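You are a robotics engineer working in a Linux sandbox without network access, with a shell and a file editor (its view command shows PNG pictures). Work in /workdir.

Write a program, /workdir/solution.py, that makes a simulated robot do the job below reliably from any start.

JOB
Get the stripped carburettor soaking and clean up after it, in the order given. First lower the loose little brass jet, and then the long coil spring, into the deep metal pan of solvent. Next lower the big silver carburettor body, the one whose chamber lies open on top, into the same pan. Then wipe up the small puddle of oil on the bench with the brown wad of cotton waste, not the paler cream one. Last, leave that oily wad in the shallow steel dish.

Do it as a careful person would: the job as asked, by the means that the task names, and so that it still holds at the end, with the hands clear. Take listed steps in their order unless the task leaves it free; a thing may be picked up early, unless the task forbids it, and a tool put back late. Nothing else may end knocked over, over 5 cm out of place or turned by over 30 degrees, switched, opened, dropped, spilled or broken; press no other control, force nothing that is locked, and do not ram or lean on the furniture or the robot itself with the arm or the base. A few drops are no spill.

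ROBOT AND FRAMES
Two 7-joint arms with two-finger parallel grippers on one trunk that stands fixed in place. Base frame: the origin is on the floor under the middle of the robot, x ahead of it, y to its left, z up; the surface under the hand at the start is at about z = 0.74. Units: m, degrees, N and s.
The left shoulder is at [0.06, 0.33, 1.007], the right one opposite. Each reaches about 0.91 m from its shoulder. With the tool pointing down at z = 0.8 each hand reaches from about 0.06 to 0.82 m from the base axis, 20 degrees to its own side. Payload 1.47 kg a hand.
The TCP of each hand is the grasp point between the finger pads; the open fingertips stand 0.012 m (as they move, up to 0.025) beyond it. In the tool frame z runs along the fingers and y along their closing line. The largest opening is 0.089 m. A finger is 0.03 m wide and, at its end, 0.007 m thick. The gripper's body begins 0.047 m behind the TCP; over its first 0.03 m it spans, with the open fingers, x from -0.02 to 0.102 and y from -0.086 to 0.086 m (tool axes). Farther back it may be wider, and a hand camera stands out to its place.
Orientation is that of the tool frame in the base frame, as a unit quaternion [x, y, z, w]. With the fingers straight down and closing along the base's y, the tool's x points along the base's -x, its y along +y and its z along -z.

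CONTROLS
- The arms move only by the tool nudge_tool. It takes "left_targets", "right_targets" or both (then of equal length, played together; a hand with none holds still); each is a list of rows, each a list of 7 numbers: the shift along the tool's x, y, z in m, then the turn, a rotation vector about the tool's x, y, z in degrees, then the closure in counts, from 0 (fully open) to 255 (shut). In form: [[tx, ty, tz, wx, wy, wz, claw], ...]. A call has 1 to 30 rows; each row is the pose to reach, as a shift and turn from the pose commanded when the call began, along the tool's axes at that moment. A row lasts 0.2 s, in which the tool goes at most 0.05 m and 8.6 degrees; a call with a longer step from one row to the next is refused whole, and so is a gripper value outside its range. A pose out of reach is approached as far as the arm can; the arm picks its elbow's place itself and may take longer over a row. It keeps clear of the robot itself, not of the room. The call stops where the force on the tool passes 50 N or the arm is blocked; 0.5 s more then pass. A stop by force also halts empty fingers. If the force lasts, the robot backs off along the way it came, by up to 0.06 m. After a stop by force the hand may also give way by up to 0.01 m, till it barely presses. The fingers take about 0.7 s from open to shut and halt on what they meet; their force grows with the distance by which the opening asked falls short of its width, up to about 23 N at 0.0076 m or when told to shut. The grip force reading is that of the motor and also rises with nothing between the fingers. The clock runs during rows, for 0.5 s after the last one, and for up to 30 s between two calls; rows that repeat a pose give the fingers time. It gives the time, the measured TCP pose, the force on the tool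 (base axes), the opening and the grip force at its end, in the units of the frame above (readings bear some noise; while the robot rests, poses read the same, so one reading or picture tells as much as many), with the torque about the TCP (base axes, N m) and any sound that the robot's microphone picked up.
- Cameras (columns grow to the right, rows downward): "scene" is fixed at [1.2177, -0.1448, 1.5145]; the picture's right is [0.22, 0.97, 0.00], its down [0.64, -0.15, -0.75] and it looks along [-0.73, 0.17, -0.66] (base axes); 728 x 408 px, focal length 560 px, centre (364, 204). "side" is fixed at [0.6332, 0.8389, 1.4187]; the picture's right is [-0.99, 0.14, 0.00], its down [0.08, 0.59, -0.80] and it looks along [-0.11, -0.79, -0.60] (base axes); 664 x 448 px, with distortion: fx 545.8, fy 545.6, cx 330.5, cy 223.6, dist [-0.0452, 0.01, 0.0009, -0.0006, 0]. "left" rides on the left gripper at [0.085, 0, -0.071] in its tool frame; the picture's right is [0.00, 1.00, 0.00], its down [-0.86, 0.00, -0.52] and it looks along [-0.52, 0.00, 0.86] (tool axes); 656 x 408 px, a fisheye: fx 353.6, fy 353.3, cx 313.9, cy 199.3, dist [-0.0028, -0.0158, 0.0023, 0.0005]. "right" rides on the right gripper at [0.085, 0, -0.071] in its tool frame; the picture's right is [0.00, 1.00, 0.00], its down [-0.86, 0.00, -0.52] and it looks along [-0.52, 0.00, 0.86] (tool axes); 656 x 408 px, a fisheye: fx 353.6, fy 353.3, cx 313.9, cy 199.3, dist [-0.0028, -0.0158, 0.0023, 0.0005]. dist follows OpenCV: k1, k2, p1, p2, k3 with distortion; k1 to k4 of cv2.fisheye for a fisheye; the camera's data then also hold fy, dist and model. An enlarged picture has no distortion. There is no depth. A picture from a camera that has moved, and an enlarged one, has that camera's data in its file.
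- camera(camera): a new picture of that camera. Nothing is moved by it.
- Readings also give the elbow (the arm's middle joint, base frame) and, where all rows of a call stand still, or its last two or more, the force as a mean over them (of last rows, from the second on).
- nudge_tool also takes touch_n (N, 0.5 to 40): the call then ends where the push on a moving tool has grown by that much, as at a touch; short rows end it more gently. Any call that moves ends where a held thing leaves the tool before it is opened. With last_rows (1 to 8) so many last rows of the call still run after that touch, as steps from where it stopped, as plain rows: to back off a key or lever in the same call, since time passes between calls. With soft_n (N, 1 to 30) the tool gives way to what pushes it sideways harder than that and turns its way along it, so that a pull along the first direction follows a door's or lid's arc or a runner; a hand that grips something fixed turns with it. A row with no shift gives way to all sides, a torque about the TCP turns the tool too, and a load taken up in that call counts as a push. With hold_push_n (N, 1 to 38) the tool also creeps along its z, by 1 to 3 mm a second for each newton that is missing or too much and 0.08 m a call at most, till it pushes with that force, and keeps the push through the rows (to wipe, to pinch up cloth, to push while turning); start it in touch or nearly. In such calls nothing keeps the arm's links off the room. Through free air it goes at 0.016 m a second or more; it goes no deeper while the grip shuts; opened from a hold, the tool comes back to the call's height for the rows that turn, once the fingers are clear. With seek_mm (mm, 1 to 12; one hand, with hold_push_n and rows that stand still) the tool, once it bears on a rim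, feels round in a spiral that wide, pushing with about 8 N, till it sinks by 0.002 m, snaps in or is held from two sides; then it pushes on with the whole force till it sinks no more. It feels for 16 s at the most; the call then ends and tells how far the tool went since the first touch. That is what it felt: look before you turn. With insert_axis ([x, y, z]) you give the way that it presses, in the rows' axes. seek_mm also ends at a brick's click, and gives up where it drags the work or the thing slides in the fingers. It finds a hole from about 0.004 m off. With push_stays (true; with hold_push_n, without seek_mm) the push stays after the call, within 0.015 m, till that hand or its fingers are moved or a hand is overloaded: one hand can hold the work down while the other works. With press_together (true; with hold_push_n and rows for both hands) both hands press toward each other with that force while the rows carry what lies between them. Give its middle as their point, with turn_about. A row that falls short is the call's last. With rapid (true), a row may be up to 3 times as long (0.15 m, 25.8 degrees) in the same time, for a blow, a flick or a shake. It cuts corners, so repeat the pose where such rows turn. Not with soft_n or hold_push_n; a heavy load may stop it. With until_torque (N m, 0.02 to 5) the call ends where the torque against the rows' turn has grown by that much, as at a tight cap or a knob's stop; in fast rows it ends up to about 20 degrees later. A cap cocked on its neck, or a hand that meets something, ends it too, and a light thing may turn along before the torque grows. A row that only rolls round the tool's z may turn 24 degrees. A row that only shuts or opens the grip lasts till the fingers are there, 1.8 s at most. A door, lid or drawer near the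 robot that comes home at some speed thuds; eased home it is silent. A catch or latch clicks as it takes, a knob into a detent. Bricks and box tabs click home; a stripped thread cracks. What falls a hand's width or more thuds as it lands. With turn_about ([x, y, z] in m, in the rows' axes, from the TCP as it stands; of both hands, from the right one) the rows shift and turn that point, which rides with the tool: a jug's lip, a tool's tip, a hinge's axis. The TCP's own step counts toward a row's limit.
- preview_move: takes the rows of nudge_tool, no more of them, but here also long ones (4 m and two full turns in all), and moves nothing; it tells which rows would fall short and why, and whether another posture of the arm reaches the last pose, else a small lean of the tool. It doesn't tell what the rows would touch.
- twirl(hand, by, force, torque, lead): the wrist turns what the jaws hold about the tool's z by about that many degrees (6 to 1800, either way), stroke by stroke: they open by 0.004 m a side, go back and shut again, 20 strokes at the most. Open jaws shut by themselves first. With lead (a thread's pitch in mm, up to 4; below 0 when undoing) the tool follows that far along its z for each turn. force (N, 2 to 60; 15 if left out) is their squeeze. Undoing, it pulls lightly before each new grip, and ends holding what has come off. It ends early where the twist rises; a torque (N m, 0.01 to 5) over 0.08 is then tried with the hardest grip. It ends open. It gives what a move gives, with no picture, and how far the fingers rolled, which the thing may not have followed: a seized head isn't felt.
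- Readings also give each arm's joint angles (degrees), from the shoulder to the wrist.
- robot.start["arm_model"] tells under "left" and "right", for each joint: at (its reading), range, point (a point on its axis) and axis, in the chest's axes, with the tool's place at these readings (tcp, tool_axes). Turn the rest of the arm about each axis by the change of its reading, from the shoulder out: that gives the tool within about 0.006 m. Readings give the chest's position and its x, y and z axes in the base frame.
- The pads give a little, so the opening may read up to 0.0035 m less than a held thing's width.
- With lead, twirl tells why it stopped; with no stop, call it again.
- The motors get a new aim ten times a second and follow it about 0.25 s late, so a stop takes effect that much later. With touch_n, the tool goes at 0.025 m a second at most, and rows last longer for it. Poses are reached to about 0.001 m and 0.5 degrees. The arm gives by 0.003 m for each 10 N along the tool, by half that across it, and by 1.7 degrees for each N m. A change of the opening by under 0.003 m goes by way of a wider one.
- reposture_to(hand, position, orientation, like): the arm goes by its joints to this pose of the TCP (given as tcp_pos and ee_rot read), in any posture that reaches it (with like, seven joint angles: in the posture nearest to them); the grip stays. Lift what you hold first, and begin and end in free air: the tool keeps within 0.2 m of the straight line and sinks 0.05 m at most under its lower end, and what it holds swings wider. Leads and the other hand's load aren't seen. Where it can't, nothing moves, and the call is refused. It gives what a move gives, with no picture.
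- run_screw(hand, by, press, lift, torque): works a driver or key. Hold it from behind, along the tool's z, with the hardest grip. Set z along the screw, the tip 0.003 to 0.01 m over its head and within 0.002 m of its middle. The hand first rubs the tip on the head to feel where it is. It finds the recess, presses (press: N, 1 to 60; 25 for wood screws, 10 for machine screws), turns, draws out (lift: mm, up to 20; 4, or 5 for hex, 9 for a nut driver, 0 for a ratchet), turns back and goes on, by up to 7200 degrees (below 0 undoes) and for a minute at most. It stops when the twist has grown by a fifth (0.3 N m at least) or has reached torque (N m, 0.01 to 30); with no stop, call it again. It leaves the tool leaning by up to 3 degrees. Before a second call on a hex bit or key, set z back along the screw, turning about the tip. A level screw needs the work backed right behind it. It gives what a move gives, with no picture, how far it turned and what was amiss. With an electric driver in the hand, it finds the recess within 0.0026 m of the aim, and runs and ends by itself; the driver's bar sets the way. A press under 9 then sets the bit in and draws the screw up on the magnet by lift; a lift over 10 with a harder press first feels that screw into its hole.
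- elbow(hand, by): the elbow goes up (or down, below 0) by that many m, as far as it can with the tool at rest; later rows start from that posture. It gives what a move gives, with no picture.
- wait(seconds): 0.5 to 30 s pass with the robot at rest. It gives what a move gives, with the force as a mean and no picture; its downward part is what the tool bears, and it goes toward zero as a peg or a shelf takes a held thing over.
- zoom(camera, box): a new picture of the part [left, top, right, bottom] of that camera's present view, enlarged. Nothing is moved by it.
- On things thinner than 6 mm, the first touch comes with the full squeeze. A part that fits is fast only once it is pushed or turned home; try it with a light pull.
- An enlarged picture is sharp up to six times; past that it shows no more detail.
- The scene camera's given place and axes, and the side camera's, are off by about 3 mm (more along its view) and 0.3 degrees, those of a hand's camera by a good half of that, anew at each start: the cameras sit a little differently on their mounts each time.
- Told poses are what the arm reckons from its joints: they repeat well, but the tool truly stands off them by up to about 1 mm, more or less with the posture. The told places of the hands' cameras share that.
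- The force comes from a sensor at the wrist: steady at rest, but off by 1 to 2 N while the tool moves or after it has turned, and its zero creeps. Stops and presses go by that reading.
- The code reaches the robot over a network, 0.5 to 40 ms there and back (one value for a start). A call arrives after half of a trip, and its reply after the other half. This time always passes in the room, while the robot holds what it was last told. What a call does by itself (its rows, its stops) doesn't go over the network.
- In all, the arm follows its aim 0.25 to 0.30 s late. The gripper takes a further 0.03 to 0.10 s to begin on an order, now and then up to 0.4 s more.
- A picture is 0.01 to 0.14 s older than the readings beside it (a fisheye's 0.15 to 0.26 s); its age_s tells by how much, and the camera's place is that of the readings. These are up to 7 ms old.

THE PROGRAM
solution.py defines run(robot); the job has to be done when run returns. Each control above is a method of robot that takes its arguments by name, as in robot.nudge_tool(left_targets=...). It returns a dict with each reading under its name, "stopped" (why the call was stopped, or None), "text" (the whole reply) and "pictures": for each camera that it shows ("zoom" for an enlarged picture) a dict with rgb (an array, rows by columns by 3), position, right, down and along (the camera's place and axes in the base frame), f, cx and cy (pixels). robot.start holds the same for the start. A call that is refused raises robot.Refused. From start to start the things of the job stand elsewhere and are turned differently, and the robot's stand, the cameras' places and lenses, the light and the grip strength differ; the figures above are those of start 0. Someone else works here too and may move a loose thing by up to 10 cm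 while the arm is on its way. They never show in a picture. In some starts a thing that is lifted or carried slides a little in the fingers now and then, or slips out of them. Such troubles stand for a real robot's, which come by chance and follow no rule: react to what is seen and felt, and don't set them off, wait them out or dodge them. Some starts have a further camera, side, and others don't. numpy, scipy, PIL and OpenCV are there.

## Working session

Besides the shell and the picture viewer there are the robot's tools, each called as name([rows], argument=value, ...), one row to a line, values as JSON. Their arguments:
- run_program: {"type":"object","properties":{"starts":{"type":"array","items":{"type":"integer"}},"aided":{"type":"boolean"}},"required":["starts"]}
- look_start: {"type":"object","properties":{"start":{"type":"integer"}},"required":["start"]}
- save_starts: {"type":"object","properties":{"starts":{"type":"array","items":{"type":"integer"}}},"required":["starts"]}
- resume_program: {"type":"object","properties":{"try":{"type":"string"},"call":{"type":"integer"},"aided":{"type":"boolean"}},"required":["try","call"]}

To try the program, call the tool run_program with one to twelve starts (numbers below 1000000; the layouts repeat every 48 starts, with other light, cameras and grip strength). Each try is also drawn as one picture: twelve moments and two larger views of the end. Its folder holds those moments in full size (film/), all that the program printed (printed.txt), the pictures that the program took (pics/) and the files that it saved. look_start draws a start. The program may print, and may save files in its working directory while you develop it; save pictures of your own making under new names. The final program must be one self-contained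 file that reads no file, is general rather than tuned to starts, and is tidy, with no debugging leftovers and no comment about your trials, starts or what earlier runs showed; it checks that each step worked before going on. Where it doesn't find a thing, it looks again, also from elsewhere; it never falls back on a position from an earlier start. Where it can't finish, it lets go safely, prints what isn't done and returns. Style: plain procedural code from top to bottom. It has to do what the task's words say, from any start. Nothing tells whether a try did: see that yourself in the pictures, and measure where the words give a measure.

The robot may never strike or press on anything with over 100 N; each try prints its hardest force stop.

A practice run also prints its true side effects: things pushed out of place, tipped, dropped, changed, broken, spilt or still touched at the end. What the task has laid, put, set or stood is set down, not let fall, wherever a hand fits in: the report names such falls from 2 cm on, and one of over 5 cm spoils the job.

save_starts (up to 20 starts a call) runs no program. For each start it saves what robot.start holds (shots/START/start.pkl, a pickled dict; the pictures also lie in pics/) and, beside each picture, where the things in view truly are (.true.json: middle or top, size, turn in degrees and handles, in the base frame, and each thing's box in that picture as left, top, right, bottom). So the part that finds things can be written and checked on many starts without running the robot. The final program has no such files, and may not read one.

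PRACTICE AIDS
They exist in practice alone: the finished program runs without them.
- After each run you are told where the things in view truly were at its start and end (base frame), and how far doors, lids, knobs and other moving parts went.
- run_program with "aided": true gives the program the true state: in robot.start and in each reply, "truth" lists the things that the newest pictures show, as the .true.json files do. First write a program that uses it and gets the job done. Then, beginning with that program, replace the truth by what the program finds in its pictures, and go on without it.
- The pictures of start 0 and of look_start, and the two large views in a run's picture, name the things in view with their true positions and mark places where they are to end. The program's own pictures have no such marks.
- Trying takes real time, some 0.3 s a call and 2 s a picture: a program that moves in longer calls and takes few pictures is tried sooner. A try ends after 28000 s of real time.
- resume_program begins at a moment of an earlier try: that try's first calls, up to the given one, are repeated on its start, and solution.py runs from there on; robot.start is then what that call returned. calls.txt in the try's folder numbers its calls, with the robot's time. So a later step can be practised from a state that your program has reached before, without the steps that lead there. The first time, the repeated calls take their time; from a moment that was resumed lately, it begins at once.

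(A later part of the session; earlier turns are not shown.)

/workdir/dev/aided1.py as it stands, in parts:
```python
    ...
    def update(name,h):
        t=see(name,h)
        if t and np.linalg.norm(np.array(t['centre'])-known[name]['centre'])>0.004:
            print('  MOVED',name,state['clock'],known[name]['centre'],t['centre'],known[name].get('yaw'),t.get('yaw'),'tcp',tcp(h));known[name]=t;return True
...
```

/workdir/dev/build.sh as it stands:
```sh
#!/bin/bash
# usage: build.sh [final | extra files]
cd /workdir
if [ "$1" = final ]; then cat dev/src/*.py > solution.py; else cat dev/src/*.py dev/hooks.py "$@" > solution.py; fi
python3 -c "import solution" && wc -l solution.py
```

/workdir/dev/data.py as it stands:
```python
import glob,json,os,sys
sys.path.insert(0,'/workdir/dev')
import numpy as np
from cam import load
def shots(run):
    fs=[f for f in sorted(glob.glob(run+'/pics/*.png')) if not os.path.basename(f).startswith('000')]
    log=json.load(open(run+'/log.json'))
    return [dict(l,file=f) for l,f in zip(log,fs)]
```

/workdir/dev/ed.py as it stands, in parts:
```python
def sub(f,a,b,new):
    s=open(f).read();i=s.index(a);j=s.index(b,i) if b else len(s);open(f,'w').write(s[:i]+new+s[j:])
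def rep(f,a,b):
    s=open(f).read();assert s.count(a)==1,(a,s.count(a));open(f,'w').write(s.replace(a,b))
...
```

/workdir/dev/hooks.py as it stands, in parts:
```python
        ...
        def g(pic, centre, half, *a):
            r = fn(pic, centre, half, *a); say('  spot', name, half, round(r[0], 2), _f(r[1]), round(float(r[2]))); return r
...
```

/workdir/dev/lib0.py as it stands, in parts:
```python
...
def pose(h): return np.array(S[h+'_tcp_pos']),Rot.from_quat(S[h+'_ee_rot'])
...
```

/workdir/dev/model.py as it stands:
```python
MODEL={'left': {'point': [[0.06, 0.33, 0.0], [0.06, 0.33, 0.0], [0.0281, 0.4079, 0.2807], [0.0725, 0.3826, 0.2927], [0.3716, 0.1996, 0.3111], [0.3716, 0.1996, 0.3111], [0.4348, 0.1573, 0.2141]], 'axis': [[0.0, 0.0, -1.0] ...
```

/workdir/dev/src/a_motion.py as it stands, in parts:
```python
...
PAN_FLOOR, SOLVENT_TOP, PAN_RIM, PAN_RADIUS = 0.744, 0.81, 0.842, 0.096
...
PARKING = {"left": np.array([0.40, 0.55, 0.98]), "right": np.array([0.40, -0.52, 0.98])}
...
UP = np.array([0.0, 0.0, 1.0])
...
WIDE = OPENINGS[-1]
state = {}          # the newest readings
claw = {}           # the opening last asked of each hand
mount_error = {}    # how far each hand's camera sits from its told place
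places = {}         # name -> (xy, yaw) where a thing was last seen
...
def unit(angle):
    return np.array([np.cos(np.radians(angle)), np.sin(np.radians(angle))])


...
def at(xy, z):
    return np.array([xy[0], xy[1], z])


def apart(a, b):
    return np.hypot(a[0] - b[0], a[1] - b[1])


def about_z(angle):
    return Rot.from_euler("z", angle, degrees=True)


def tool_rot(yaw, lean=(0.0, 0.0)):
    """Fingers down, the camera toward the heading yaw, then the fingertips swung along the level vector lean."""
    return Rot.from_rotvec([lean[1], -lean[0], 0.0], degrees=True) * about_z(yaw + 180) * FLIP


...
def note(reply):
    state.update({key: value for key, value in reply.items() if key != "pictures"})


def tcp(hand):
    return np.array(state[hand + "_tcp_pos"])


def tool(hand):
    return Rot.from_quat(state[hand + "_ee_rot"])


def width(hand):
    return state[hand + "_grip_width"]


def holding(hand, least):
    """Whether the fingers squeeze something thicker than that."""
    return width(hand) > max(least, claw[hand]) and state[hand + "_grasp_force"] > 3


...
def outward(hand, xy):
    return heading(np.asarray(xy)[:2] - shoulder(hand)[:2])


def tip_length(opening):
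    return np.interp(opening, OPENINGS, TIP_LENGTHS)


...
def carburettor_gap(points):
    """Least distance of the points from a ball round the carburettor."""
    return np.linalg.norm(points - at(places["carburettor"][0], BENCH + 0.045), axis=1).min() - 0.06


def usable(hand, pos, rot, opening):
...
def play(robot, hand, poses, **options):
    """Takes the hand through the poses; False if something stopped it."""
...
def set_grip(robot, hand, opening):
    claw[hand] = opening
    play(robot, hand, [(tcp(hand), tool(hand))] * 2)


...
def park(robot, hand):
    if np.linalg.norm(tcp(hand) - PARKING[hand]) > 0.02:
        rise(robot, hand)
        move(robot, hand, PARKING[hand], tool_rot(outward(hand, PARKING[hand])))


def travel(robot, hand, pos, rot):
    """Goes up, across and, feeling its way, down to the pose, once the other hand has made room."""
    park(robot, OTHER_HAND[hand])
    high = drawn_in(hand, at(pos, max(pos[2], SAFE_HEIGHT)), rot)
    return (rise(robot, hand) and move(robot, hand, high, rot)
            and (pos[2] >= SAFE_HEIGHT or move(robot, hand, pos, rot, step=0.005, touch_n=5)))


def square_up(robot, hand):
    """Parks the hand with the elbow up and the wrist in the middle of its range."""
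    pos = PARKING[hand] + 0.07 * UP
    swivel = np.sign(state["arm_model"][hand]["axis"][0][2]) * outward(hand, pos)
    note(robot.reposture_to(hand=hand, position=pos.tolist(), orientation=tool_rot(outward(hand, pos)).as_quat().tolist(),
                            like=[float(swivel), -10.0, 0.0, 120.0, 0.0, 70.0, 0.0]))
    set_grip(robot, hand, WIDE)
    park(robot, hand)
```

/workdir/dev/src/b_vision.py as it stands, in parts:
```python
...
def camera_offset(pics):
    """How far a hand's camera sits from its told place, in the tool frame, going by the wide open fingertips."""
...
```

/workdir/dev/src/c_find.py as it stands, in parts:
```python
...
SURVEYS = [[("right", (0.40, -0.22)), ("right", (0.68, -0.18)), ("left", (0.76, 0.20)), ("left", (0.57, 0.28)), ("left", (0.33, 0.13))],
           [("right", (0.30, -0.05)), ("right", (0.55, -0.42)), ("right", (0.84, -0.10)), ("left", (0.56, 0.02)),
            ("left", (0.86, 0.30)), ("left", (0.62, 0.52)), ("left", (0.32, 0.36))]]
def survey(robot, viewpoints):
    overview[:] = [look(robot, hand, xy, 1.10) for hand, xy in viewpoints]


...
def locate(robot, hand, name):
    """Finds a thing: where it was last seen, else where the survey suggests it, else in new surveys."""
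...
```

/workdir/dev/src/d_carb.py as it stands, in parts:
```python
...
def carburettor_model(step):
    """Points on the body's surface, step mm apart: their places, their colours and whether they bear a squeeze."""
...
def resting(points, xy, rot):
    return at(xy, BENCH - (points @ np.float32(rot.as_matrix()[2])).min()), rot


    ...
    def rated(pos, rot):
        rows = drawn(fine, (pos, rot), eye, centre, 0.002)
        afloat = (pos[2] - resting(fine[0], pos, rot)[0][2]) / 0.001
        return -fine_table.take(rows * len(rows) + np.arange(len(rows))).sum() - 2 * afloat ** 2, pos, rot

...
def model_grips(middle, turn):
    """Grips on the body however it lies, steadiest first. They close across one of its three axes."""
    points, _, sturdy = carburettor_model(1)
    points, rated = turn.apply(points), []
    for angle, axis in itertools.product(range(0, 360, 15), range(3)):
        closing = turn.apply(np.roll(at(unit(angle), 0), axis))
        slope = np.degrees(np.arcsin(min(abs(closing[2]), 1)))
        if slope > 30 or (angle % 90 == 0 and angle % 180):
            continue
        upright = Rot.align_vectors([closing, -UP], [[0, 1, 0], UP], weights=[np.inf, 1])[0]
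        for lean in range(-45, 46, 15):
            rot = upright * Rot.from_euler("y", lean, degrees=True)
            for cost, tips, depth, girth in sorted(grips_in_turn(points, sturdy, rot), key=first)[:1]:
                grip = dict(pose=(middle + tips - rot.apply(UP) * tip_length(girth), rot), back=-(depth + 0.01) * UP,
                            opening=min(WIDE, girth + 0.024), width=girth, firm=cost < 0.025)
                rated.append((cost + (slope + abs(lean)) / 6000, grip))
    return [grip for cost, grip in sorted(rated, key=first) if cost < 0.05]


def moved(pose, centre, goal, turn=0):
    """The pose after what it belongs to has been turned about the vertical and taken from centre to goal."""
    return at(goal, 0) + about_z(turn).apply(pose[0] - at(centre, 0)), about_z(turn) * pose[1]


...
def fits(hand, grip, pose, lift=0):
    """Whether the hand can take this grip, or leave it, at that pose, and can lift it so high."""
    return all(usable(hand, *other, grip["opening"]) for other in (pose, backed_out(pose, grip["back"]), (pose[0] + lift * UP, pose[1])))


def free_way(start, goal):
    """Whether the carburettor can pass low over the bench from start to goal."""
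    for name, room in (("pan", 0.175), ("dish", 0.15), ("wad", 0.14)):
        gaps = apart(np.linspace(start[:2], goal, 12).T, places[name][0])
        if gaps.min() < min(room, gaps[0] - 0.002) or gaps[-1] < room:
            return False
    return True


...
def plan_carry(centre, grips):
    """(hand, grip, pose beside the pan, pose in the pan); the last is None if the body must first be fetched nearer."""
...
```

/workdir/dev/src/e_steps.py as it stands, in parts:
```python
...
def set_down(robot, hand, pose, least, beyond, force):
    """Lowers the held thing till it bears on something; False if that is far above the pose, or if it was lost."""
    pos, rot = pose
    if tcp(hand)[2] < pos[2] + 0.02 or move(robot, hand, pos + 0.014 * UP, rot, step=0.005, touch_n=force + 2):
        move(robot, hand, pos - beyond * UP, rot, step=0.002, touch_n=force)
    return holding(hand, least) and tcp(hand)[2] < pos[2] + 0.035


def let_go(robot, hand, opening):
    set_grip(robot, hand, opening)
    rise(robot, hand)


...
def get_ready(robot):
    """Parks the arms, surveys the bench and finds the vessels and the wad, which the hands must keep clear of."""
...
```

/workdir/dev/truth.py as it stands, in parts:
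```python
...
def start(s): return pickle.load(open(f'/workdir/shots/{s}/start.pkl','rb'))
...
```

```bash
cd /workdir && cat dev/src/e_steps.py; cat dev/hooks.py; cat dev/exp9.py; cat dev/ed.py
```

```text
# ---------------------------------------------------------------- the jet and the spring

PART_SIZES = {"jet": (0.028, 0.007), "spring": (0.072, 0.015)}
PINCH_BACK = -0.045 * UP


def fingertips_at(point, rot, opening):
    """The pose with the fingertips round the point and their lowest corner at its height."""
    slope = abs(rot.inv().apply(UP))
    return point - rot.apply(UP) * tip_length(opening) + UP * (0.015 * slope[0] + (opening / 2 + 0.008) * slope[1]), rot


def first_usable(hand, poses, opening, height):
    """The first usable pose, after one that height above it."""
    return next((((pos + height * UP, rot), (pos, rot)) for pos, rot in poses if usable(hand, pos, rot, opening)), None)


def set_down(robot, hand, pose, least, beyond, force):
    """Lowers the held thing till it bears on something; False if that is far above the pose, or if it was lost."""
    pos, rot = pose
    if tcp(hand)[2] < pos[2] + 0.02 or move(robot, hand, pos + 0.014 * UP, rot, step=0.005, touch_n=force + 2):
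        move(robot, hand, pos - beyond * UP, rot, step=0.002, touch_n=force)
    return holding(hand, least) and tcp(hand)[2] < pos[2] + 0.035


def let_go(robot, hand, opening):
    set_grip(robot, hand, opening)
    rise(robot, hand)


def pinch_poses(name, xy, yaw, skip):
    """Fingers astride a small part on the bench, askew or leaning only as far as reach or room demand.

    Passes over the best few grips if asked to, and notes the opening that the chosen one needs.
    """
    (length, girth), grips = PART_SIZES[name], []
    for twist, lean, half_turn in itertools.product((0, 20, -20, 45, -45, 70, -70, 90), range(-40, 41, 10), (0, 180)):
        way = yaw + twist + half_turn
        opening = min(WIDE, abs(unit(twist)) @ (girth, length) + 0.022)
        point = at(xy + unit(way) * np.clip(lean, -20, 20) * 0.0004, BENCH)
        pose = fingertips_at(point, tool_rot(way, unit(way) * lean), opening)
        if usable("left", *pose, opening):
            sight = np.linspace(backed_out(pose, PINCH_BACK)[0] + pose[1].apply(CAMERA_ON_TOOL), point + 0.01 * UP, 12)
            gap = carburettor_gap(np.vstack([hand_outline(*pose, opening), hand_outline(*backed_out(pose, PINCH_BACK), opening), sight]))
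            cost = abs(lean) + abs(twist) + abs(wrap(way - outward("left", xy))) / 50 + 5000 * max(0.005 - gap, 0)
            grips.append((cost, opening, pose))
    if not grips:
        return None
    _, claw["left"], pose = sorted(grips, key=first)[skip % len(grips)]
    return backed_out(pose, PINCH_BACK), pose


def dip_poses(pan, side, z):
    """Holds a small part low in the pan, as near the wall as the hand fits, which leaves the middle to the carburettor."""
    out = outward("left", pan)
    poses = (fingertips_at(at(pan + unit(out + side) * radius, z), tool_rot(out, unit(out + side) * 17 + unit(out) * lean), 0.02)
             for radius, lean in itertools.product((0.052, 0.046, 0.038, 0.028, 0.015), (0, 10, 20, 30)))
    return first_usable("left", poses, max(0.03, width("left") + 0.013), PAN_RIM + 0.035 - z)


def pick_part(robot, name):
    """True once the left hand holds the jet or the spring clear of the bench."""
    length, girth = PART_SIZES[name]
    for attempt in range(6):
        pose = hover(robot, "left", name, lambda xy, yaw: pinch_poses(name, xy, yaw, attempt // 2 * 3))
        if pose is None:
            return False
        opening = claw["left"]
        move(robot, "left", pose[0] - 0.003 * UP, pose[1], step=0.002, touch_n=2)
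        if tcp("left")[2] < pose[0][2] + 0.004:
            move(robot, "left", tcp("left") + 0.001 * UP)
            set_grip(robot, "left", 0)
            if girth / 3 < width("left") < min(length + 0.004, opening - 0.008):
                move(robot, "left", *backed_out(pose, PINCH_BACK), step=0.01)
                return True
            set_grip(robot, "left", opening)
        move(robot, "left", *backed_out(pose, PINCH_BACK), step=0.01)
    return False


def in_pan(robot, name):
    claw["left"] = WIDE
    return locate(robot, "left", "pan") and shows_in_pan(snap(robot, "left"), name)


def soak_part(robot, name, side, z):
    """Lowers the jet or the spring into the pan, at that side of it and to that height."""
    least, dipped = PART_SIZES[name][1] / 3, False
    for _ in range(5):
        if not holding("left", least) and not pick_part(robot, name):
            return dipped
        pose = hover(robot, "left", "pan", lambda pan, _: dip_poses(pan, side, z))
        if pose is None:
            return False
        dipped = holding("left", least)
        if dipped and set_down(robot, "left", pose, least, 0.003, 2):
            let_go(robot, "left", min(WIDE, width("left") + 0.013))
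        if not holding("left", least):
            rise(robot, "left")
            if in_pan(robot, name):
                return True
    return False


# ---------------------------------------------------------------- the carburettor

def study_carburettor(robot):
    """(its middle, the grips on it, the flange's place if it stands upright), from over where it was just seen."""
    xy = places["carburettor"][0]
    hand = viewer("left", xy)
    pics = [look(robot, hand, xy, 1.02)]
    score, flange, yaw = spot_flange(pics[0], xy, 0.03)
    if score > 1:
        return at(flange, BENCH) + about_z(yaw).apply(BASE_TO_MIDDLE), flange_grips(flange, yaw), flange
    pos, rot = tcp(hand), tool(hand)
    for angle in (60, 135, -135, -60):
        move(robot, hand, drawn_in(hand, pos + at(unit(outward(hand, xy) + angle) * 0.04, 0), rot), rot, step=0.02)
        pics.append(snap(robot, hand))
    middle, turn = fit_carburettor(pics, xy)
    return middle, model_grips(middle, turn), None


def grip_holds(hand, grip):
    return holding(hand, 0) and abs(width(hand) - grip["width"]) < 0.008


def release(robot, hand, grip):
    set_grip(robot, hand, max(grip["opening"], min(WIDE, width(hand) + 0.012)))
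    move(robot, hand, *backed_out((tcp(hand), tool(hand)), grip["back"]), step=0.008)
    rise(robot, hand)


def take_carburettor(robot, hand, grip, flange):
    """True once the fingers have closed on the body as planned."""
    claw[hand] = grip["opening"]
    if not travel(robot, hand, *backed_out(grip["pose"], grip["back"])):
        return False
    if flange is not None:
        score, xy, _ = spot_flange(snap(robot, hand), flange, 0.015)
        if score < 0.7 or apart(xy, flange) > 0.006:
            return False
    if move(robot, hand, *backed_out(grip["pose"], grip["back"] / 3), step=0.004, touch_n=2.5):
        move(robot, hand, *grip["pose"], step=0.002, touch_n=1.5)
    if np.linalg.norm(tcp(hand) - grip["pose"][0]) < (0.005 if flange is None else 0.012):
        move(robot, hand, tcp(hand) + 0.001 * UP)
        set_grip(robot, hand, 0)
        if grip_holds(hand, grip):
            return True
    release(robot, hand, grip)
    return False


def carry(robot, hand, grip, pos, rot):
    """Moves the body in short stages; False as soon as it has shifted in the fingers or the hand is stopped."""
    stages = int(np.linalg.norm(pos - tcp(hand)) / 0.07) + 1
    return all(move(robot, hand, point, rot, step=0.012) and grip_holds(hand, grip)
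               for point in np.linspace(tcp(hand), pos, stages + 1)[1:])


def put_down(robot, hand, pose):
    """Lowers the body, if the fingers still have any of it; True if it came to rest near the pose."""
    return holding(hand, 0.003) and set_down(robot, hand, pose, 0.003, 0.012, 3.5)


def deliver(robot, hand, grip, stop, inside):
    """Takes the gripped body low over the bench to the stop and from there, if planned, over the rim into the pan."""
    level, short = tcp(hand)[2], tcp(hand) - grip["pose"][0]
    stop, inside = [pose and (pose[0] + short, pose[1]) for pose in (stop, inside)]
    steady = (move(robot, hand, tcp(hand) + LOW_LIFT * UP, step=0.004) and grip_holds(hand, grip)
              and carry(robot, hand, grip, stop[0] + LOW_LIFT * UP, stop[1]))
    if not (steady and inside and carry(robot, hand, grip, stop[0] + HIGH_LIFT * UP, stop[1])):
        put_down(robot, hand, (at(tcp(hand), level), tool(hand)))
        return
    move(robot, hand, inside[0] + HIGH_LIFT * UP, inside[1], step=0.015)
    score, pan, _ = spot_pan(snap(robot, hand), places["pan"][0], 0.11)
    if score >= 1 and apart(pan, places["pan"][0]) > 0.012:
        inside = moved(inside, places["pan"][0], pan)
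        move(robot, hand, inside[0] + HIGH_LIFT * UP, inside[1], step=0.015)
    if not put_down(robot, hand, inside) and holding(hand, 0.003):
        for pos, rot in (inside, stop):
            move(robot, hand, pos + HIGH_LIFT * UP, rot, step=0.015)
        put_down(robot, hand, stop)


def soak_carburettor(robot):
    misses = 0
    for _ in range(10):
        claw["right"] = WIDE
        if in_pan(robot, "carburettor"):
            return True
        if not locate(robot, "left", "carburettor"):
            return False
        centre, grips, flange = study_carburettor(robot)
        plan = plan_carry(centre, grips[misses // 2 * 4:])
        if plan and take_carburettor(robot, *plan[:2], flange):
            deliver(robot, *plan)
            places["carburettor"], misses = (tcp(plan[0])[:2], 0.0), 0
            release(robot, *plan[:2])
        else:
            misses += 1
    return in_pan(robot, "carburettor")


# ---------------------------------------------------------------- the oil and the wad

WAD_WIDTH = 0.035


def wad_poses(xy, yaw):
    out = outward("right", xy)
    near = out + wrap(yaw - out, 180)
    way = near - np.clip(near - out, -15, 15)
    options = itertools.product((0, 6, 12, 18, 25, 32, 40), (way + wrap(out - way, 180) * 0.5, out))
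    return first_usable("right", (fingertips_at(at(xy, BENCH + 0.004), tool_rot(way, unit(toward) * lean), 0.045)
                                  for lean, toward in options), WIDE, 0.055)


def pick_wad(robot):
    """True once the right hand holds the wad clear of the bench."""
    for _ in range(4):
        if holding("right", WAD_WIDTH):
            return True
        claw["right"] = WIDE
        pose = hover(robot, "right", "wad", wad_poses)
        if pose is None:
            return False
        move(robot, "right", *pose, step=0.004, touch_n=8)
        for opening in (0.06, 0.045, WAD_WIDTH):
            set_grip(robot, "right", opening)
        if holding("right", WAD_WIDTH):
            rise(robot, "right")
        else:
            let_go(robot, "right", WIDE)
    return holding("right", WAD_WIDTH)


def oil_left(robot, puddle):
    """Places on the bench round the puddle's that show oil, or None if the bench there is clean."""
    res = 0.001
    claw["left"] = WIDE
    oil = oil_mask(look(robot, "left", puddle, 1.02), puddle, 0.085, res)
    oil = cv2.morphologyEx(oil & disc(0.085, res), cv2.MORPH_OPEN, disc(0.003, res))
    return puddle + (np.argwhere(oil) - len(oil) // 2) * res if oil.sum() * res ** 2 > 1.5e-4 else None


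def wipe_strokes(oil, yaw):
    """Corners of a path that draws the wad broadside to and fro over the oil."""
    axes = np.array([unit(yaw), unit(yaw + 90)])
    low, high = (oil @ axes.T).min(0), (oil @ axes.T).max(0)
    inset = min(0.012, (high[0] - low[0]) / 2)
    lines = np.linspace(low[0] + inset, high[0] - inset, 2 + int((high[0] - low[0]) / 0.03))
    ends = (low[1] - 0.008, high[1] + 0.008)
    return np.array([(line, end) for index, line in enumerate(lines) for end in ends[::1 - 2 * (index % 2)]]) @ axes


def room_to_wipe(oil, yaw):
    points = np.vstack([np.vstack([hand_outline(at(xy, 0.77), tool_rot(yaw), WAD_WIDTH), np.linspace(at(xy - unit(yaw) * 0.07, BENCH), at(xy + unit(yaw) * 0.07, BENCH), 7)])
                        for xy in wipe_strokes(oil, yaw)])
    return min(0.03, wall_gap(points, "pan", PAN_RADIUS, PAN_RIM), wall_gap(points, "dish", DISH_RADIUS, DISH_RIM))


def wipe_oil(robot):
    """Wipes, and looks, till no oil shows."""
    if not locate(robot, "left", "puddle"):
        return False
    puddle = places["puddle"][0]
    for _ in range(5):
        oil = oil_left(robot, puddle)
        if oil is None:
            return True
        if not pick_wad(robot):
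            return False
        yaw = max(outward("right", puddle) + np.array([0, 30, -30, 60, -60, 90]), key=lambda yaw: room_to_wipe(oil, yaw))
        strokes, rot = wipe_strokes(oil, yaw), tool_rot(yaw)
        down = fingertips_at(at(strokes[0], BENCH + 0.002), rot, WAD_WIDTH)[0]
        if travel(robot, "right", down + 0.025 * UP, rot):
            move(robot, "right", down, rot, step=0.002, touch_n=3)
            level = min(tcp("right")[2], down[2] + 0.008)
            for xy in [*strokes[1:], *strokes[-2::-1]]:
                if not (holding("right", WAD_WIDTH) and move(robot, "right", at(xy, level), rot, step=0.008)):
                    break
        if not holding("right", WAD_WIDTH):
            places["wad"] = tcp("right")[:2], 0.0
            let_go(robot, "right", WIDE)
    return False


def put_wad_in_dish(robot):
    for _ in range(4):
        if not pick_wad(robot) or not locate(robot, "right", "dish"):
            return False
        dish = places["dish"][0]
        pos, rot = fingertips_at(at(dish, BENCH + 0.008), tool_rot(outward("right", dish)), WAD_WIDTH)
        if holding("right", WAD_WIDTH) and travel(robot, "right", pos + 0.06 * UP, rot):
            set_down(robot, "right", (pos, rot), WAD_WIDTH, 0.002, 2.5)
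        elif holding("right", WAD_WIDTH):
            continue
        places["wad"] = tcp("right")[:2], 0.0
        let_go(robot, "right", WIDE)
        if locate(robot, "right", "wad") and locate(robot, "right", "dish") and apart(places["wad"][0], places["dish"][0]) < 0.025:
            return True
    return False


# ---------------------------------------------------------------- the job

def get_ready(robot):
    """Parks the arms, surveys the bench and finds the vessels and the wad, which the hands must keep clear of."""
    note(robot.start)
    for hand in ("right", "left"):
        claw[hand] = WIDE
        square_up(robot, hand)
    survey(robot, SURVEYS[0])
    for hand in ("right", "left"):
        mount_error[hand] = camera_offset([pic for pic in overview if pic["hand"] == hand])
    return all(locate(robot, hand, name) for hand, name in (("left", "pan"), ("left", "carburettor"), ("right", "dish"), ("right", "wad")))


def run(robot):
    steps = [("finding the pan, the dish and the wad", get_ready, ()),
             ("soaking the jet", soak_part, ("jet", 0, PAN_FLOOR)),
             ("soaking the spring", soak_part, ("spring", 90, 0.778)),
             ("soaking the carburettor", soak_carburettor, ()),
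             ("wiping up the oil", wipe_oil, ()),
             ("leaving the wad in the dish", put_wad_in_dish, ())]
    for index, (_, step, details) in enumerate(steps):
        if not step(robot, *details):
            print("Not done:", "; ".join(name for name, _, _ in steps[index:]))
            break
    else:
        print("All done.")
    for hand in ("right", "left"):
        park(robot, hand)


# ======== development hooks (never in the final program)
import json as _json, inspect as _inspect
_run = run
def _f(v): return np.round(np.asarray(v, float), 3).tolist()
def run(robot):
    out = open('trace.txt', 'w'); log = []; known = {t['name']: t for t in robot.start.get('truth', [])}
    def say(*a): print(f"{state.get('clock', 0):6.1f}", *a, file=out, flush=True)
    globals()['say'] = say; globals()['known'] = known
    def stack(): return '>'.join(f.function for f in _inspect.stack(0)[::-1] if f.function in globals() and f.function not in ('run', 'play', 'snap'))
    def wrap_spot(name, fn):
        def g(pic, centre, half, *a):
            r = fn(pic, centre, half, *a); say('  spot', name, half, round(r[0], 2), _f(r[1]), round(float(r[2]))); return r
        return g
    for k in SPOT: SPOT[k] = wrap_spot(k, SPOT[k])
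    globals()['spot_flange'] = wrap_spot('flange', spot_flange)
    class R:
        start = robot.start; Refused = robot.Refused; n = 0
        def __getattr__(s, k):
            def call(**a):
                r = getattr(robot, k)(**a); R.n += 1
                for t in r.get('truth') or []: known[t['name']] = t
                if k in ('camera', 'zoom'):
                    log.append(dict(tag='survey' if 'survey' in stack() else stack(), w=state.get(a['camera'] + '_grip_width'), known=dict(known), call=R.n, off={h: _f(v * 1000) for h, v in mount_error.items()}))
                    _json.dump(log, open('log.json', 'w')); say(R.n, k, a['camera'], stack())
                elif 'stopped' in r:
                    h = a.get('hand') or ('left' if 'left_targets' in a else 'right')
                    odd = [f'{x}={r[x]}' for x in r if 'reach' in x or x == 'heard' and r[x]]
                    say(R.n, stack(), h[0], _f(r[h + '_tcp_pos']), 'w', r[h + '_grip_width'], 'g', r[h + '_grasp_force'], 'F', r[h + '_wrist_force'], *odd, ('STOP ' + r['stopped'][:60]) if r['stopped'] else '')
                return r
            return call
    globals().get('dev_run', _run)(R())


# dev only: tumble the carburettor on purpose, then let the real code pick it up again
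def dev_run(robot):
    import os
    rng = np.random.default_rng(int(abs(robot.start['left_tcp_pos'][0]) * 1e4) + SEED)
    assert get_ready(robot)
    def truth():
        t = known['stripped carburettor']; return f"{t['centre']} yaw {t['yaw']} tilt {t['tilt']}"
    for k in range(ROUNDS):
        claw['left'] = claw['right'] = WIDE
        if not locate(robot, 'left', 'carburettor'): print('not found'); return
        centre, grips, flange = study_carburettor(robot)
        true0 = known['stripped carburettor']['centre']; plan = plan_carry(centre, grips)
        if not plan: print(k, truth(), 'no plan', len(grips)); return
        hand, grip, stop, inside = plan
        ok = take_carburettor(robot, hand, grip, flange)
        msg = f"{k} {truth()} err {_f(centre - true0)} {hand[0]} {'in' if inside else 'fetch'} w {grip['width']:.3f} ok {ok}"
        if ok:
            z = tcp(hand)[2]
            a = move(robot, hand, tcp(hand) + LOW_LIFT * UP, step=0.004) and grip_holds(hand, grip) and carry(robot, hand, grip, stop[0] + LOW_LIFT * UP, stop[1])
            if a and inside:
                b = carry(robot, hand, grip, stop[0] + 0.10 * UP, stop[1]); robot.camera(camera=hand)
                msg += f" high {b} w {width(hand)} {truth()}"
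                y, l = yaw_and_lean(hand, tcp(hand), tool(hand))
                move(robot, hand, tcp(hand) - rng.uniform(0.03, 0.06) * UP, tool_rot(y, l * 0.3 + unit(rng.uniform(0, 360)) * 25), step=0.015)
                set_grip(robot, hand, WIDE); robot.wait(seconds=2)
            else:
                msg += f" low {a} w {width(hand)}"
                put_down(robot, hand, (at(tcp(hand), z), tool(hand)))
            places['carburettor'] = tcp(hand)[:2], 0.0
            release(robot, hand, grip)
        print(msg)
    print('soak', soak_carburettor(robot), truth())
SEED, ROUNDS = 0, 4
def sub(f,a,b,new):
    s=open(f).read();i=s.index(a);j=s.index(b,i) if b else len(s);open(f,'w').write(s[:i]+new+s[j:])
def rep(f,a,b):
    s=open(f).read();assert s.count(a)==1,(a,s.count(a));open(f,'w').write(s.replace(a,b))
M,V,F,C,S=['/workdir/dev/src/'+n+'.py' for n in ('a_motion','b_vision','c_find','d_carb','e_steps')]
```

```bash
cd /workdir && cat dev/model.py | head -20 && cat dev/env.py && cat dev/t2.py && cat dev/ev3.py && nproc
```

```text
MODEL={'left': {'point': [[0.06, 0.33, 0.0], [0.06, 0.33, 0.0], [0.0281, 0.4079, 0.2807], [0.0725, 0.3826, 0.2927], [0.3716, 0.1996, 0.3111], [0.3716, 0.1996, 0.3111], [0.4348, 0.1573, 0.2141]], 'axis': [[0.0, 0.0, -1.0], [0.9255, 0.3788, 0.0], [0.1088, -0.2659, -0.9579], [0.5219, 0.8354, -0.1726], [-0.8206, 0.5469, 0.166], [0.5544, 0.8322, -0.0014], [0.0005, 0.0014, 1.0]]}, 'right': {'point': [[0.06, -0.33, 0.0], [0.06, -0.33, 0.0], [0.0465, -0.4354, 0.2731], [0.0896, -0.4082, 0.2857], [0.3758, -0.2061, 0.3093], [0.3758, -0.2061, 0.3093], [0.4351, -0.1586, 0.2123]], 'axis': [[0.0, 0.0, 1.0], [-0.9919, 0.127, 0.0], [-0.0461, -0.3597, 0.9319], [-0.57, 0.7756, 0.2712], [0.772, 0.6186, -0.1464], [-0.6253, 0.7804, -0.0005], [0.0004, -0.0003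, -1.0]]}}
import sys,time;sys.path.insert(0,'/workdir/dev')
from data import *
from PIL import Image
for f in sorted(glob.glob('/workdir/dev/src/*.py')): exec(open(f).read())
MOUNT=Rot.from_matrix(np.array([[0,1,0],[-0.857,0,-0.515],[-0.515,0,0.857]]).T)
def getpic(f,w=0.0888,off=(0,0,0)):
    p=load(f);p['rgba']=np.dstack([p['rgb'],np.full(p['rgb'].shape[:2],255,'u1')])
    if p.get('model')!='fisheye': return p
    R=Rot.from_matrix(np.array([p['right'],p['down'],p['along']]).T)*MOUNT.inv()
    p['tool']=(p['position']-R.apply([0.085,0,-0.071]),R);p['position']=p['position']+R.apply(off)
    return hide_fingers(p,0.0888 if w is None else w)
def show(ims,cols,f='dev/m.png',fx=1):
    out=[]
    for a in ims:
        if a.ndim==2: a=np.dstack([a]*3)
        out.append(np.clip(a,0,255).astype('u1'))
    H=max(a.shape[0] for a in out);W=max(a.shape[1] for a in out)
    M=np.zeros((H*((len(out)+cols-1)//cols),W*cols,3),'u1')
    for k,a in enumerate(out): M[k//cols*H:k//cols*H+a.shape[0],k%cols*W:k%cols*W+a.shape[1]]=a
    Image.fromarray(cv2.resize(M,None,fx=fx,fy=fx,interpolation=cv2.INTER_AREA if fx<1 else cv2.INTER_NEAREST)).save(f)
def rgbview(pic,c,half,z,res):
    u,v=project(pic,level_points(c,half,z,res))
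    a=cv2.remap(pic['rgba'],u.astype('f4'),v.astype('f4'),cv2.INTER_LINEAR);return a[...,:3]*(0.4+0.6*(a[...,3:]==255))
NAMES={'pan':'wash pan','dish':'steel parts dish','jet':'main jet','spring':'slide spring','flange':'stripped carburettor','carburettor':'stripped carburettor','wad':'oily cotton waste','puddle':'main jet'}
def true_place(what,K):
    t=K[NAMES[what]];c=np.array(t['centre'][:2]);yaw=t.get('yaw') or 0
    if what=='flange': c=c-0.0058*unit(yaw)
    if what=='jet': yaw+=90
    if what=='puddle': c=c+[0.13,-0.02]
    if what=='wad': cs=np.array(t['corners']);yaw=heading(cs[0]+cs[1]-cs[2]-cs[3])
    return c,yaw
def calibrated(L):
    off={h:camera_offset([getpic(l['file']) for l in L if l['tag']=='survey' and h in l['file']][:3]) for h in('left','right')}
    def get(l):
        places['pan']=true_place('pan',l['known']) if 'wash pan' in l.get('known',{}) else (np.array([5,5.]),0)
        return getpic(l['file'],l.get('w'),off['left' if 'left' in l['file'] else 'right'])
    return get
exec(open('dev/env.py').read())
P=carburettor_model(1.5)[0]
for lying in ways_to_lie(P):
    t=time.time();pose=resting(P,[0.55,0.1],lying);G=model_grips(*pose);up=lying.inv().apply(UP)
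    print(up.round(2),len(G),sum(g['firm'] for g in G),f'{time.time()-t:.1f}s')
    for g in G[:6:2]:
        pos,rot=g['pose'];tip=lying.inv().apply(pos+rot.apply(UP)*tip_length(g['width'])-pose[0])+BASE_TO_MIDDLE
        print('     tip',(tip*1000).round(),'close',(lying.inv()*rot).apply([0,1,0]).round(2),'tilt',round(np.degrees(np.arccos(-rot.apply(UP)[2]))),'w',round(g['width'],3),g['firm'],round(g['cost'],3))
exec(open('dev/env.py').read())
cv2.setNumThreads(1)
def studies(run):
    L=shots(run);out=[]
    for i,l in enumerate(L):
        if l['tag'].endswith('study_carburettor>look') and i+4<len(L) and L[i+1]['tag'].endswith('study_carburettor'): out.append(L[i:i+5])
    return L,out
def getl(l):
    h='left' if 'left' in l['file'] else 'right';places['pan']=true_place('pan',l['known']);return getpic(l['file'],l['w'],np.array(l['off'][h])/1000)
def overlay(pic,cen,pose,res=0.0005,half=0.075):
    im=rgbview(pic,cen,half,0.8,res).astype('u1').copy();im=np.clip(im*(110/np.median(im)),0,255).astype('u1');raw=im.copy()
    rows=drawn(FINE,pose,pic['position'],cen,0.001).reshape(181,181)[15:-15,15:-15]
    h=cv2.resize(np.float32(rows//4),(301,301),interpolation=cv2.INTER_NEAREST);h=cv2.medianBlur(h,3)
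    e=(abs(h-np.roll(h,1,0))>1.5)|(abs(h-np.roll(h,1,1))>1.5);im[e]=(0,255,0);return [raw,im]
FINE=carburettor_model(0.7)
if __name__=='__main__':
  ims=[]
  for run in [r for a in sys.argv[1:] for r in sorted(glob.glob(a))]:
    for S in studies(run)[1]:
        K=S[0]['known'];T=K['stripped carburettor'];pics=[getl(l) for l in S];b=spot_carburettor(pics[0],T['centre'],0.05);cen=b[1]
        pos,rot=fit_carburettor(pics,cen)
        print(run[5:],S[0]['call'],'blob',round(b[0],2),'true',T['yaw'],T['tilt'],'fit',round(heading(rot.apply([1,0,0]))),round(np.degrees(np.arccos(rot.apply(UP)[2]))),((pos+rot.apply([0,0,0.0025])-T['centre'])*1000).round(),rot.inv().apply(UP).round(2))
        ims+=overlay(pics[0],cen,(pos,rot))
  show(ims,6,fx=0.9)
2
```

```bash
cd /workdir && cat > dev/t3.py <<'E'
exec(open('dev/env.py').read());exec(open('dev/model.py').read())
cv2.setNumThreads(1)
state.update({'arm_model':MODEL,'chest position':[0,0,1.007]})
P=carburettor_model(1.5)[0]
UPS=[(0,0,1),(0.05,-0.48,-0.88),(0.1,-0.36,-0.93),(0.05,0.3,-0.95),(0.53,0,-0.85),(-0.27,-0.8,-0.53),(-0.05,-1,0.05),(0.5,0.82,0.26),(1,0,0),(-1,0,0)]
rng=np.random.default_rng(1)
for up in UPS:
    lying=Rot.align_vectors([UP],[up])[0]
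    res=[]
    for k in range(6):
        pan=np.array([rng.uniform(0.5,0.75),rng.uniform(0.2,0.45)]);places.update(pan=(pan,0),dish=(np.array([0.4,-0.3]),0),wad=(np.array([0.72,-0.08]),0))
        xy=pan+unit(rng.uniform(-200,-60))*(0.15 if k<3 else 0.21)
        rot=about_z(rng.uniform(0,360))*lying
        t=time.time();pose=resting(P,xy,rot);G=model_grips(*pose);t1=time.time()-t;plan=plan_carry(pose[0],G)
        res.append((f"{plan[0][0]}{'I' if plan[3] else 'f'}{plan[1]['width']*1000:.0f}" if plan else 'NONE')+f'({t1:.0f},{time.time()-t-t1:.0f}s)')
    print(up,len(G),sum(g['firm'] for g in G),[round(g['width']*1000) for g in G[:6]],*res,flush=True)
E
time python3 dev/t3.py
```

```text
(0, 0, 1) 60 10 [54, 54, 58, 58, 54, 54] lI54(3,0s) lf60(3,0s) lf60(3,0s) lI54(3,0s) lI54(3,0s) lI54(3,0s)
(0.05, -0.48, -0.88) 104 84 [68, 68, 68, 68, 68, 68] NONE(3,1s) lI68(3,1s) lI68(3,1s) lI68(3,1s) lI68(3,1s) lI68(3,1s)
(0.1, -0.36, -0.93) 112 96 [68, 68, 68, 68, 68, 68] lI68(3,1s) lI69(3,1s) lI68(3,1s) lI68(3,1s) lI68(3,1s) lI68(3,1s)
(0.05, 0.3, -0.95) 124 116 [68, 68, 68, 68, 68, 68] lI68(3,1s) lI71(3,1s) lI68(3,1s) lI68(3,1s) lI68(3,1s) lI68(3,1s)
(0.53, 0, -0.85) 70 40 [68, 68, 68, 68, 68, 68] lI68(3,0s) lI68(3,0s) lf69(3,1s) lI68(3,1s) lI68(3,0s) lI68(3,0s)
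(-0.27, -0.8, -0.53) 20 0 [68, 68, 68, 68, 68, 68] NONE(2,0s) NONE(2,0s) NONE(2,0s) NONE(2,0s) NONE(2,0s) NONE(2,0s)
(-0.05, -1, 0.05) 16 14 [76, 76, 76, 76, 76, 76] lf68(3,1s) lI76(3,0s) lf68(3,0s) lI76(3,0s) lI76(3,0s) lI76(3,0s)
(0.5, 0.82, 0.26) 50 20 [76, 76, 76, 76, 76, 76] lI76(3,0s) lI76(3,0s) lI76(3,0s) lI76(3,0s) lI76(3,0s) lI76(3,0s)
(1, 0, 0) 87 65 [37, 37, 37, 37, 37, 37] lI37(3,0s) lI37(3,0s) lI37(3,0s) lI37(3,0s) lI37(3,0s) lI37(3,0s)
(-1, 0, 0) 144 114 [48, 48, 48, 48, 48, 48] lI48(3,0s) lI48(3,0s) lI48(3,0s) lI48(3,0s) lI48(4,0s) lI48(4,0s)
real	3m17.053s
user	3m15.256s
sys	0m1.788s
```

```bash
cd /workdir && cat > /tmp/e.py <<'E'
exec(open('/workdir/dev/ed.py').read())
rep(C,"""                grip = dict(pose=(middle + tips - rot.apply(UP) * tip_length(girth), rot), back=-(depth + 0.01) * UP,
                            opening=min(WIDE, girth + 0.024), width=girth, firm=cost < 0.025)
                rated.append((cost + (slope + abs(lean)) / 6000, grip))
    return [grip for cost, grip in sorted(rated, key=first) if cost < 0.05]
""","""                grip = dict(pose=(middle + tips - rot.apply(UP) * tip_length(girth), rot), back=-(depth + 0.01) * UP,
                            opening=min(WIDE, girth + 0.024), width=girth)
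                rated.append((cost + (slope + abs(lean)) / 6000, grip))
    rated.sort(key=first)
    return [dict(grip, firm=cost < max(0.03, rated[0][0] + 0.01)) for cost, grip in rated if cost < 0.06]
""")
E
python3 /tmp/e.py && cat > dev/t3.py <<'E'
exec(open('dev/env.py').read());exec(open('dev/model.py').read())
cv2.setNumThreads(1)
state.update({'arm_model':MODEL,'chest position':[0,0,1.007]})
P=carburettor_model(1.5)[0]
UPS=[(0.05,-0.48,-0.88),(-0.27,-0.8,-0.53),(-0.05,-1,0.05),(0.5,0.82,0.26)]
rng=np.random.default_rng(2)
for up in UPS:
    lying=Rot.align_vectors([UP],[up])[0]
    pose0=resting(P,[0,0],lying);G0=model_grips(*pose0);res=[]
    for k in range(40):
        pan=np.array([rng.uniform(0.5,0.75),rng.uniform(0.2,0.45)]);places.update(pan=(pan,0),dish=(np.array([0.4,-0.3]),0),wad=(np.array([0.72,-0.08]),0))
        ang=rng.uniform(-200,-60);xy=pan+unit(ang)*(0.15 if k<20 else 0.21);yaw=rng.uniform(0,360)
        G=[dict(g,pose=moved(g['pose'],[0,0],xy,yaw)) for g in G0]
        plan=plan_carry(at(xy,pose0[0][2]),G)
        res.append((f"{plan[0][0]}{'I' if plan[3] else 'f'}{plan[1]['width']*1000:.0f}" if plan else f'NONE{pan.round(2)}{xy.round(2)}{sum(fits("left",g,g["pose"]) for g in G)}'))
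    print(up,len(G),sum(g['firm'] for g in G),[round(g['width']*1000) for g in G[:6]],*res,flush=True)
E
time python3 dev/t3.py
```

```text
(0.05, -0.48, -0.88) 106 82 [68, 68, 68, 68, 68, 68] lI68 lI68 lI68 lI68 lI69 lI68 lI68 lI68 lI68 lI68 lI68 lf71 lI68 lI68 lI69 lI68 lI68 lI68 lI68 lI68 lI68 lI68 lI68 lI68 lI68 lI68 lI68 lI68 lI68 lI68 lI68 lI68 lI68 lI68 lI68 lI68 lI68 lI68 lI68 lI68
(-0.27, -0.8, -0.53) 28 16 [68, 68, 68, 68, 68, 68] NONE[0.72 0.26][0.57 0.26]0 NONE[0.64 0.44][0.61 0.29]0 lf65 lf50 lI68 lf50 lI68 lf70 lI68 lf70 lf70 lI68 rf70 lI68 lf50 lI68 NONE[0.75 0.26][0.68 0.13]0 lf65 lI68 lf70 lI68 lI68 lI68 lI68 lI68 lf65 lI68 lI68 lI68 lI68 lI68 lI68 lI68 lI68 lI68 lI68 lI68 lI68 lI68 lI68
(-0.05, -1, 0.05) 18 14 [76, 76, 76, 76, 76, 76] lf73 lI76 lI76 lI76 lI76 lI76 lI76 lI76 lf73 lf73 NONE[0.72 0.25][0.73 0.1 ]0 lf68 lI76 lf68 lI76 lf73 lf73 lf68 rf73 lI76 lI76 lI76 lI76 lI76 lI76 lI76 lI76 lI76 lI76 lI76 lI76 lI76 lI76 lI76 lI76 lI76 lI76 lI76 lI76 lI76
(0.5, 0.82, 0.26) 54 18 [76, 76, 76, 76, 76, 76] lI76 lI76 lf25 lI76 lI76 lI76 lI76 lI76 lI76 lI76 NONE[0.71 0.32][0.74 0.17]0 lI76 lI76 lI76 lI76 lI76 lI76 lI76 lI69 lI76 lI76 lI69 lI76 lI26 lI76 lI76 lI76 lI76 lI76 lI76 lI76 lI76 lI76 lI76 lI76 lI76 lI76 lI76 lI76 lI76
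real	1m24.415s
user	1m20.119s
sys	0m4.459s
```

```bash
cd /workdir && cat > /tmp/e.py <<'E'
exec(open('/workdir/dev/ed.py').read())
rep(M,"""mount_error = {} ""","""closed_at = {}      # the pose in which each hand last closed
mount_error = {} """)
rep(M,"""    claw[hand] = opening
    play(robot, hand, [(tcp(hand), tool(hand))] * 2)
""","""    if opening < claw[hand]:
        closed_at[hand] = tcp(hand), tool(hand)
    claw[hand] = opening
    play(robot, hand, [(tcp(hand), tool(hand))] * 2)
""")
sub(M,"def square_up","",'''def square_up(robot, hand):
    """Parks the open hand, if it can with the elbow up and the wrist in the middle of its range."""
    pos = PARKING[hand] + 0.07 * UP
    swivel = np.sign(state["arm_model"][hand]["axis"][0][2]) * outward(hand, pos)
    try:
        note(robot.reposture_to(hand=hand, position=pos.tolist(), like=[float(swivel), -10.0, 0.0, 120.0, 0.0, 70.0, 0.0],
                                orientation=tool_rot(outward(hand, pos)).as_quat().tolist()))
    except robot.Refused:
        print("The", hand, "arm keeps its posture.")
    claw[hand] = WIDE
    park(robot, hand)


''')
sub(S,"def get_ready","",'''def get_ready(robot):
    """Parks the arms, surveys the bench and finds the large things, which the hands must keep clear of."""
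    for hand in ("right", "left"):
        square_up(robot, hand)
    survey(robot, SURVEYS[0])
    for hand in ("right", "left"):
        mount_error[hand] = camera_offset([pic for pic in overview if pic["hand"] == hand])
    if not locate(robot, "left", "pan"):
        return False
    for hand, name in (("left", "carburettor"), ("right", "dish"), ("right", "wad")):
        locate(robot, hand, name)
    return True


def clear_hand(robot, hand):
    """Puts back whatever the hand still holds, lets go and parks the hand."""
    if holding(hand, 0.002):
        pos, rot = closed_at[hand]
        travel(robot, hand, pos + 0.03 * UP, rot)
        set_down(robot, hand, (pos, rot), 0.002, 0.003, 2.5)
        let_go(robot, hand, min(WIDE, width(hand) + 0.025))
    park(robot, hand)


def run(robot):
    note(robot.start)
    claw.update(left=WIDE, right=WIDE)
    steps = [("finding the pan", get_ready, ()),
             ("soaking the jet", soak_part, ("jet", 0, PAN_FLOOR)),
             ("soaking the spring", soak_part, ("spring", 90, 0.778)),
             ("soaking the carburettor", soak_carburettor, ()),
             ("wiping up the oil", wipe_oil, ()),
             ("leaving the wad in the dish", put_wad_in_dish, ())]
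    try:
        while steps and steps[0][1](robot, *steps[0][2]):
            steps.pop(0)
    except robot.Refused as refusal:
        print("The robot refused a call:", refusal)
    for hand in ("right", "left"):
        clear_hand(robot, hand)
    print("Not done: " + "; ".join(name for name, _, _ in steps) if steps else "All done.")
''')
rep(M,'''    """Least distance of the points from a ball round the carburettor."""
''','''    """Least distance of the points from a ball round the carburettor."""
    if "carburettor" not in places:
        return np.inf
''')
rep(C,'''    for name, room in (("pan", 0.175), ("dish", 0.15), ("wad", 0.14)):
        gaps = apart(np.linspace(start[:2], goal, 12).T, places[name][0])
        if gaps.min() < min(room, gaps[0] - 0.002) or gaps[-1] < room:
            return False
''','''    rooms = {"pan": 0.175, "dish": 0.15, "wad": 0.14}
    for name in rooms.keys() & places.keys():
        gaps = apart(np.linspace(start[:2], goal, 12).T, places[name][0])
        if gaps.min() < min(rooms[name], gaps[0] - 0.002) or gaps[-1] < rooms[name]:
            return False
''')
E
python3 /tmp/e.py && dev/build.sh && ls runs | tail -20
```

```text
1209 solution.py
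024_start0
024_start14
024_start4
024_start5
025_start0
025_start1
025_start10
025_start11
025_start12
025_start2
025_start3
025_start4
025_start6
025_start7
025_start8
025_start9
026_start1
026_start10
026_start12
026_start9
```

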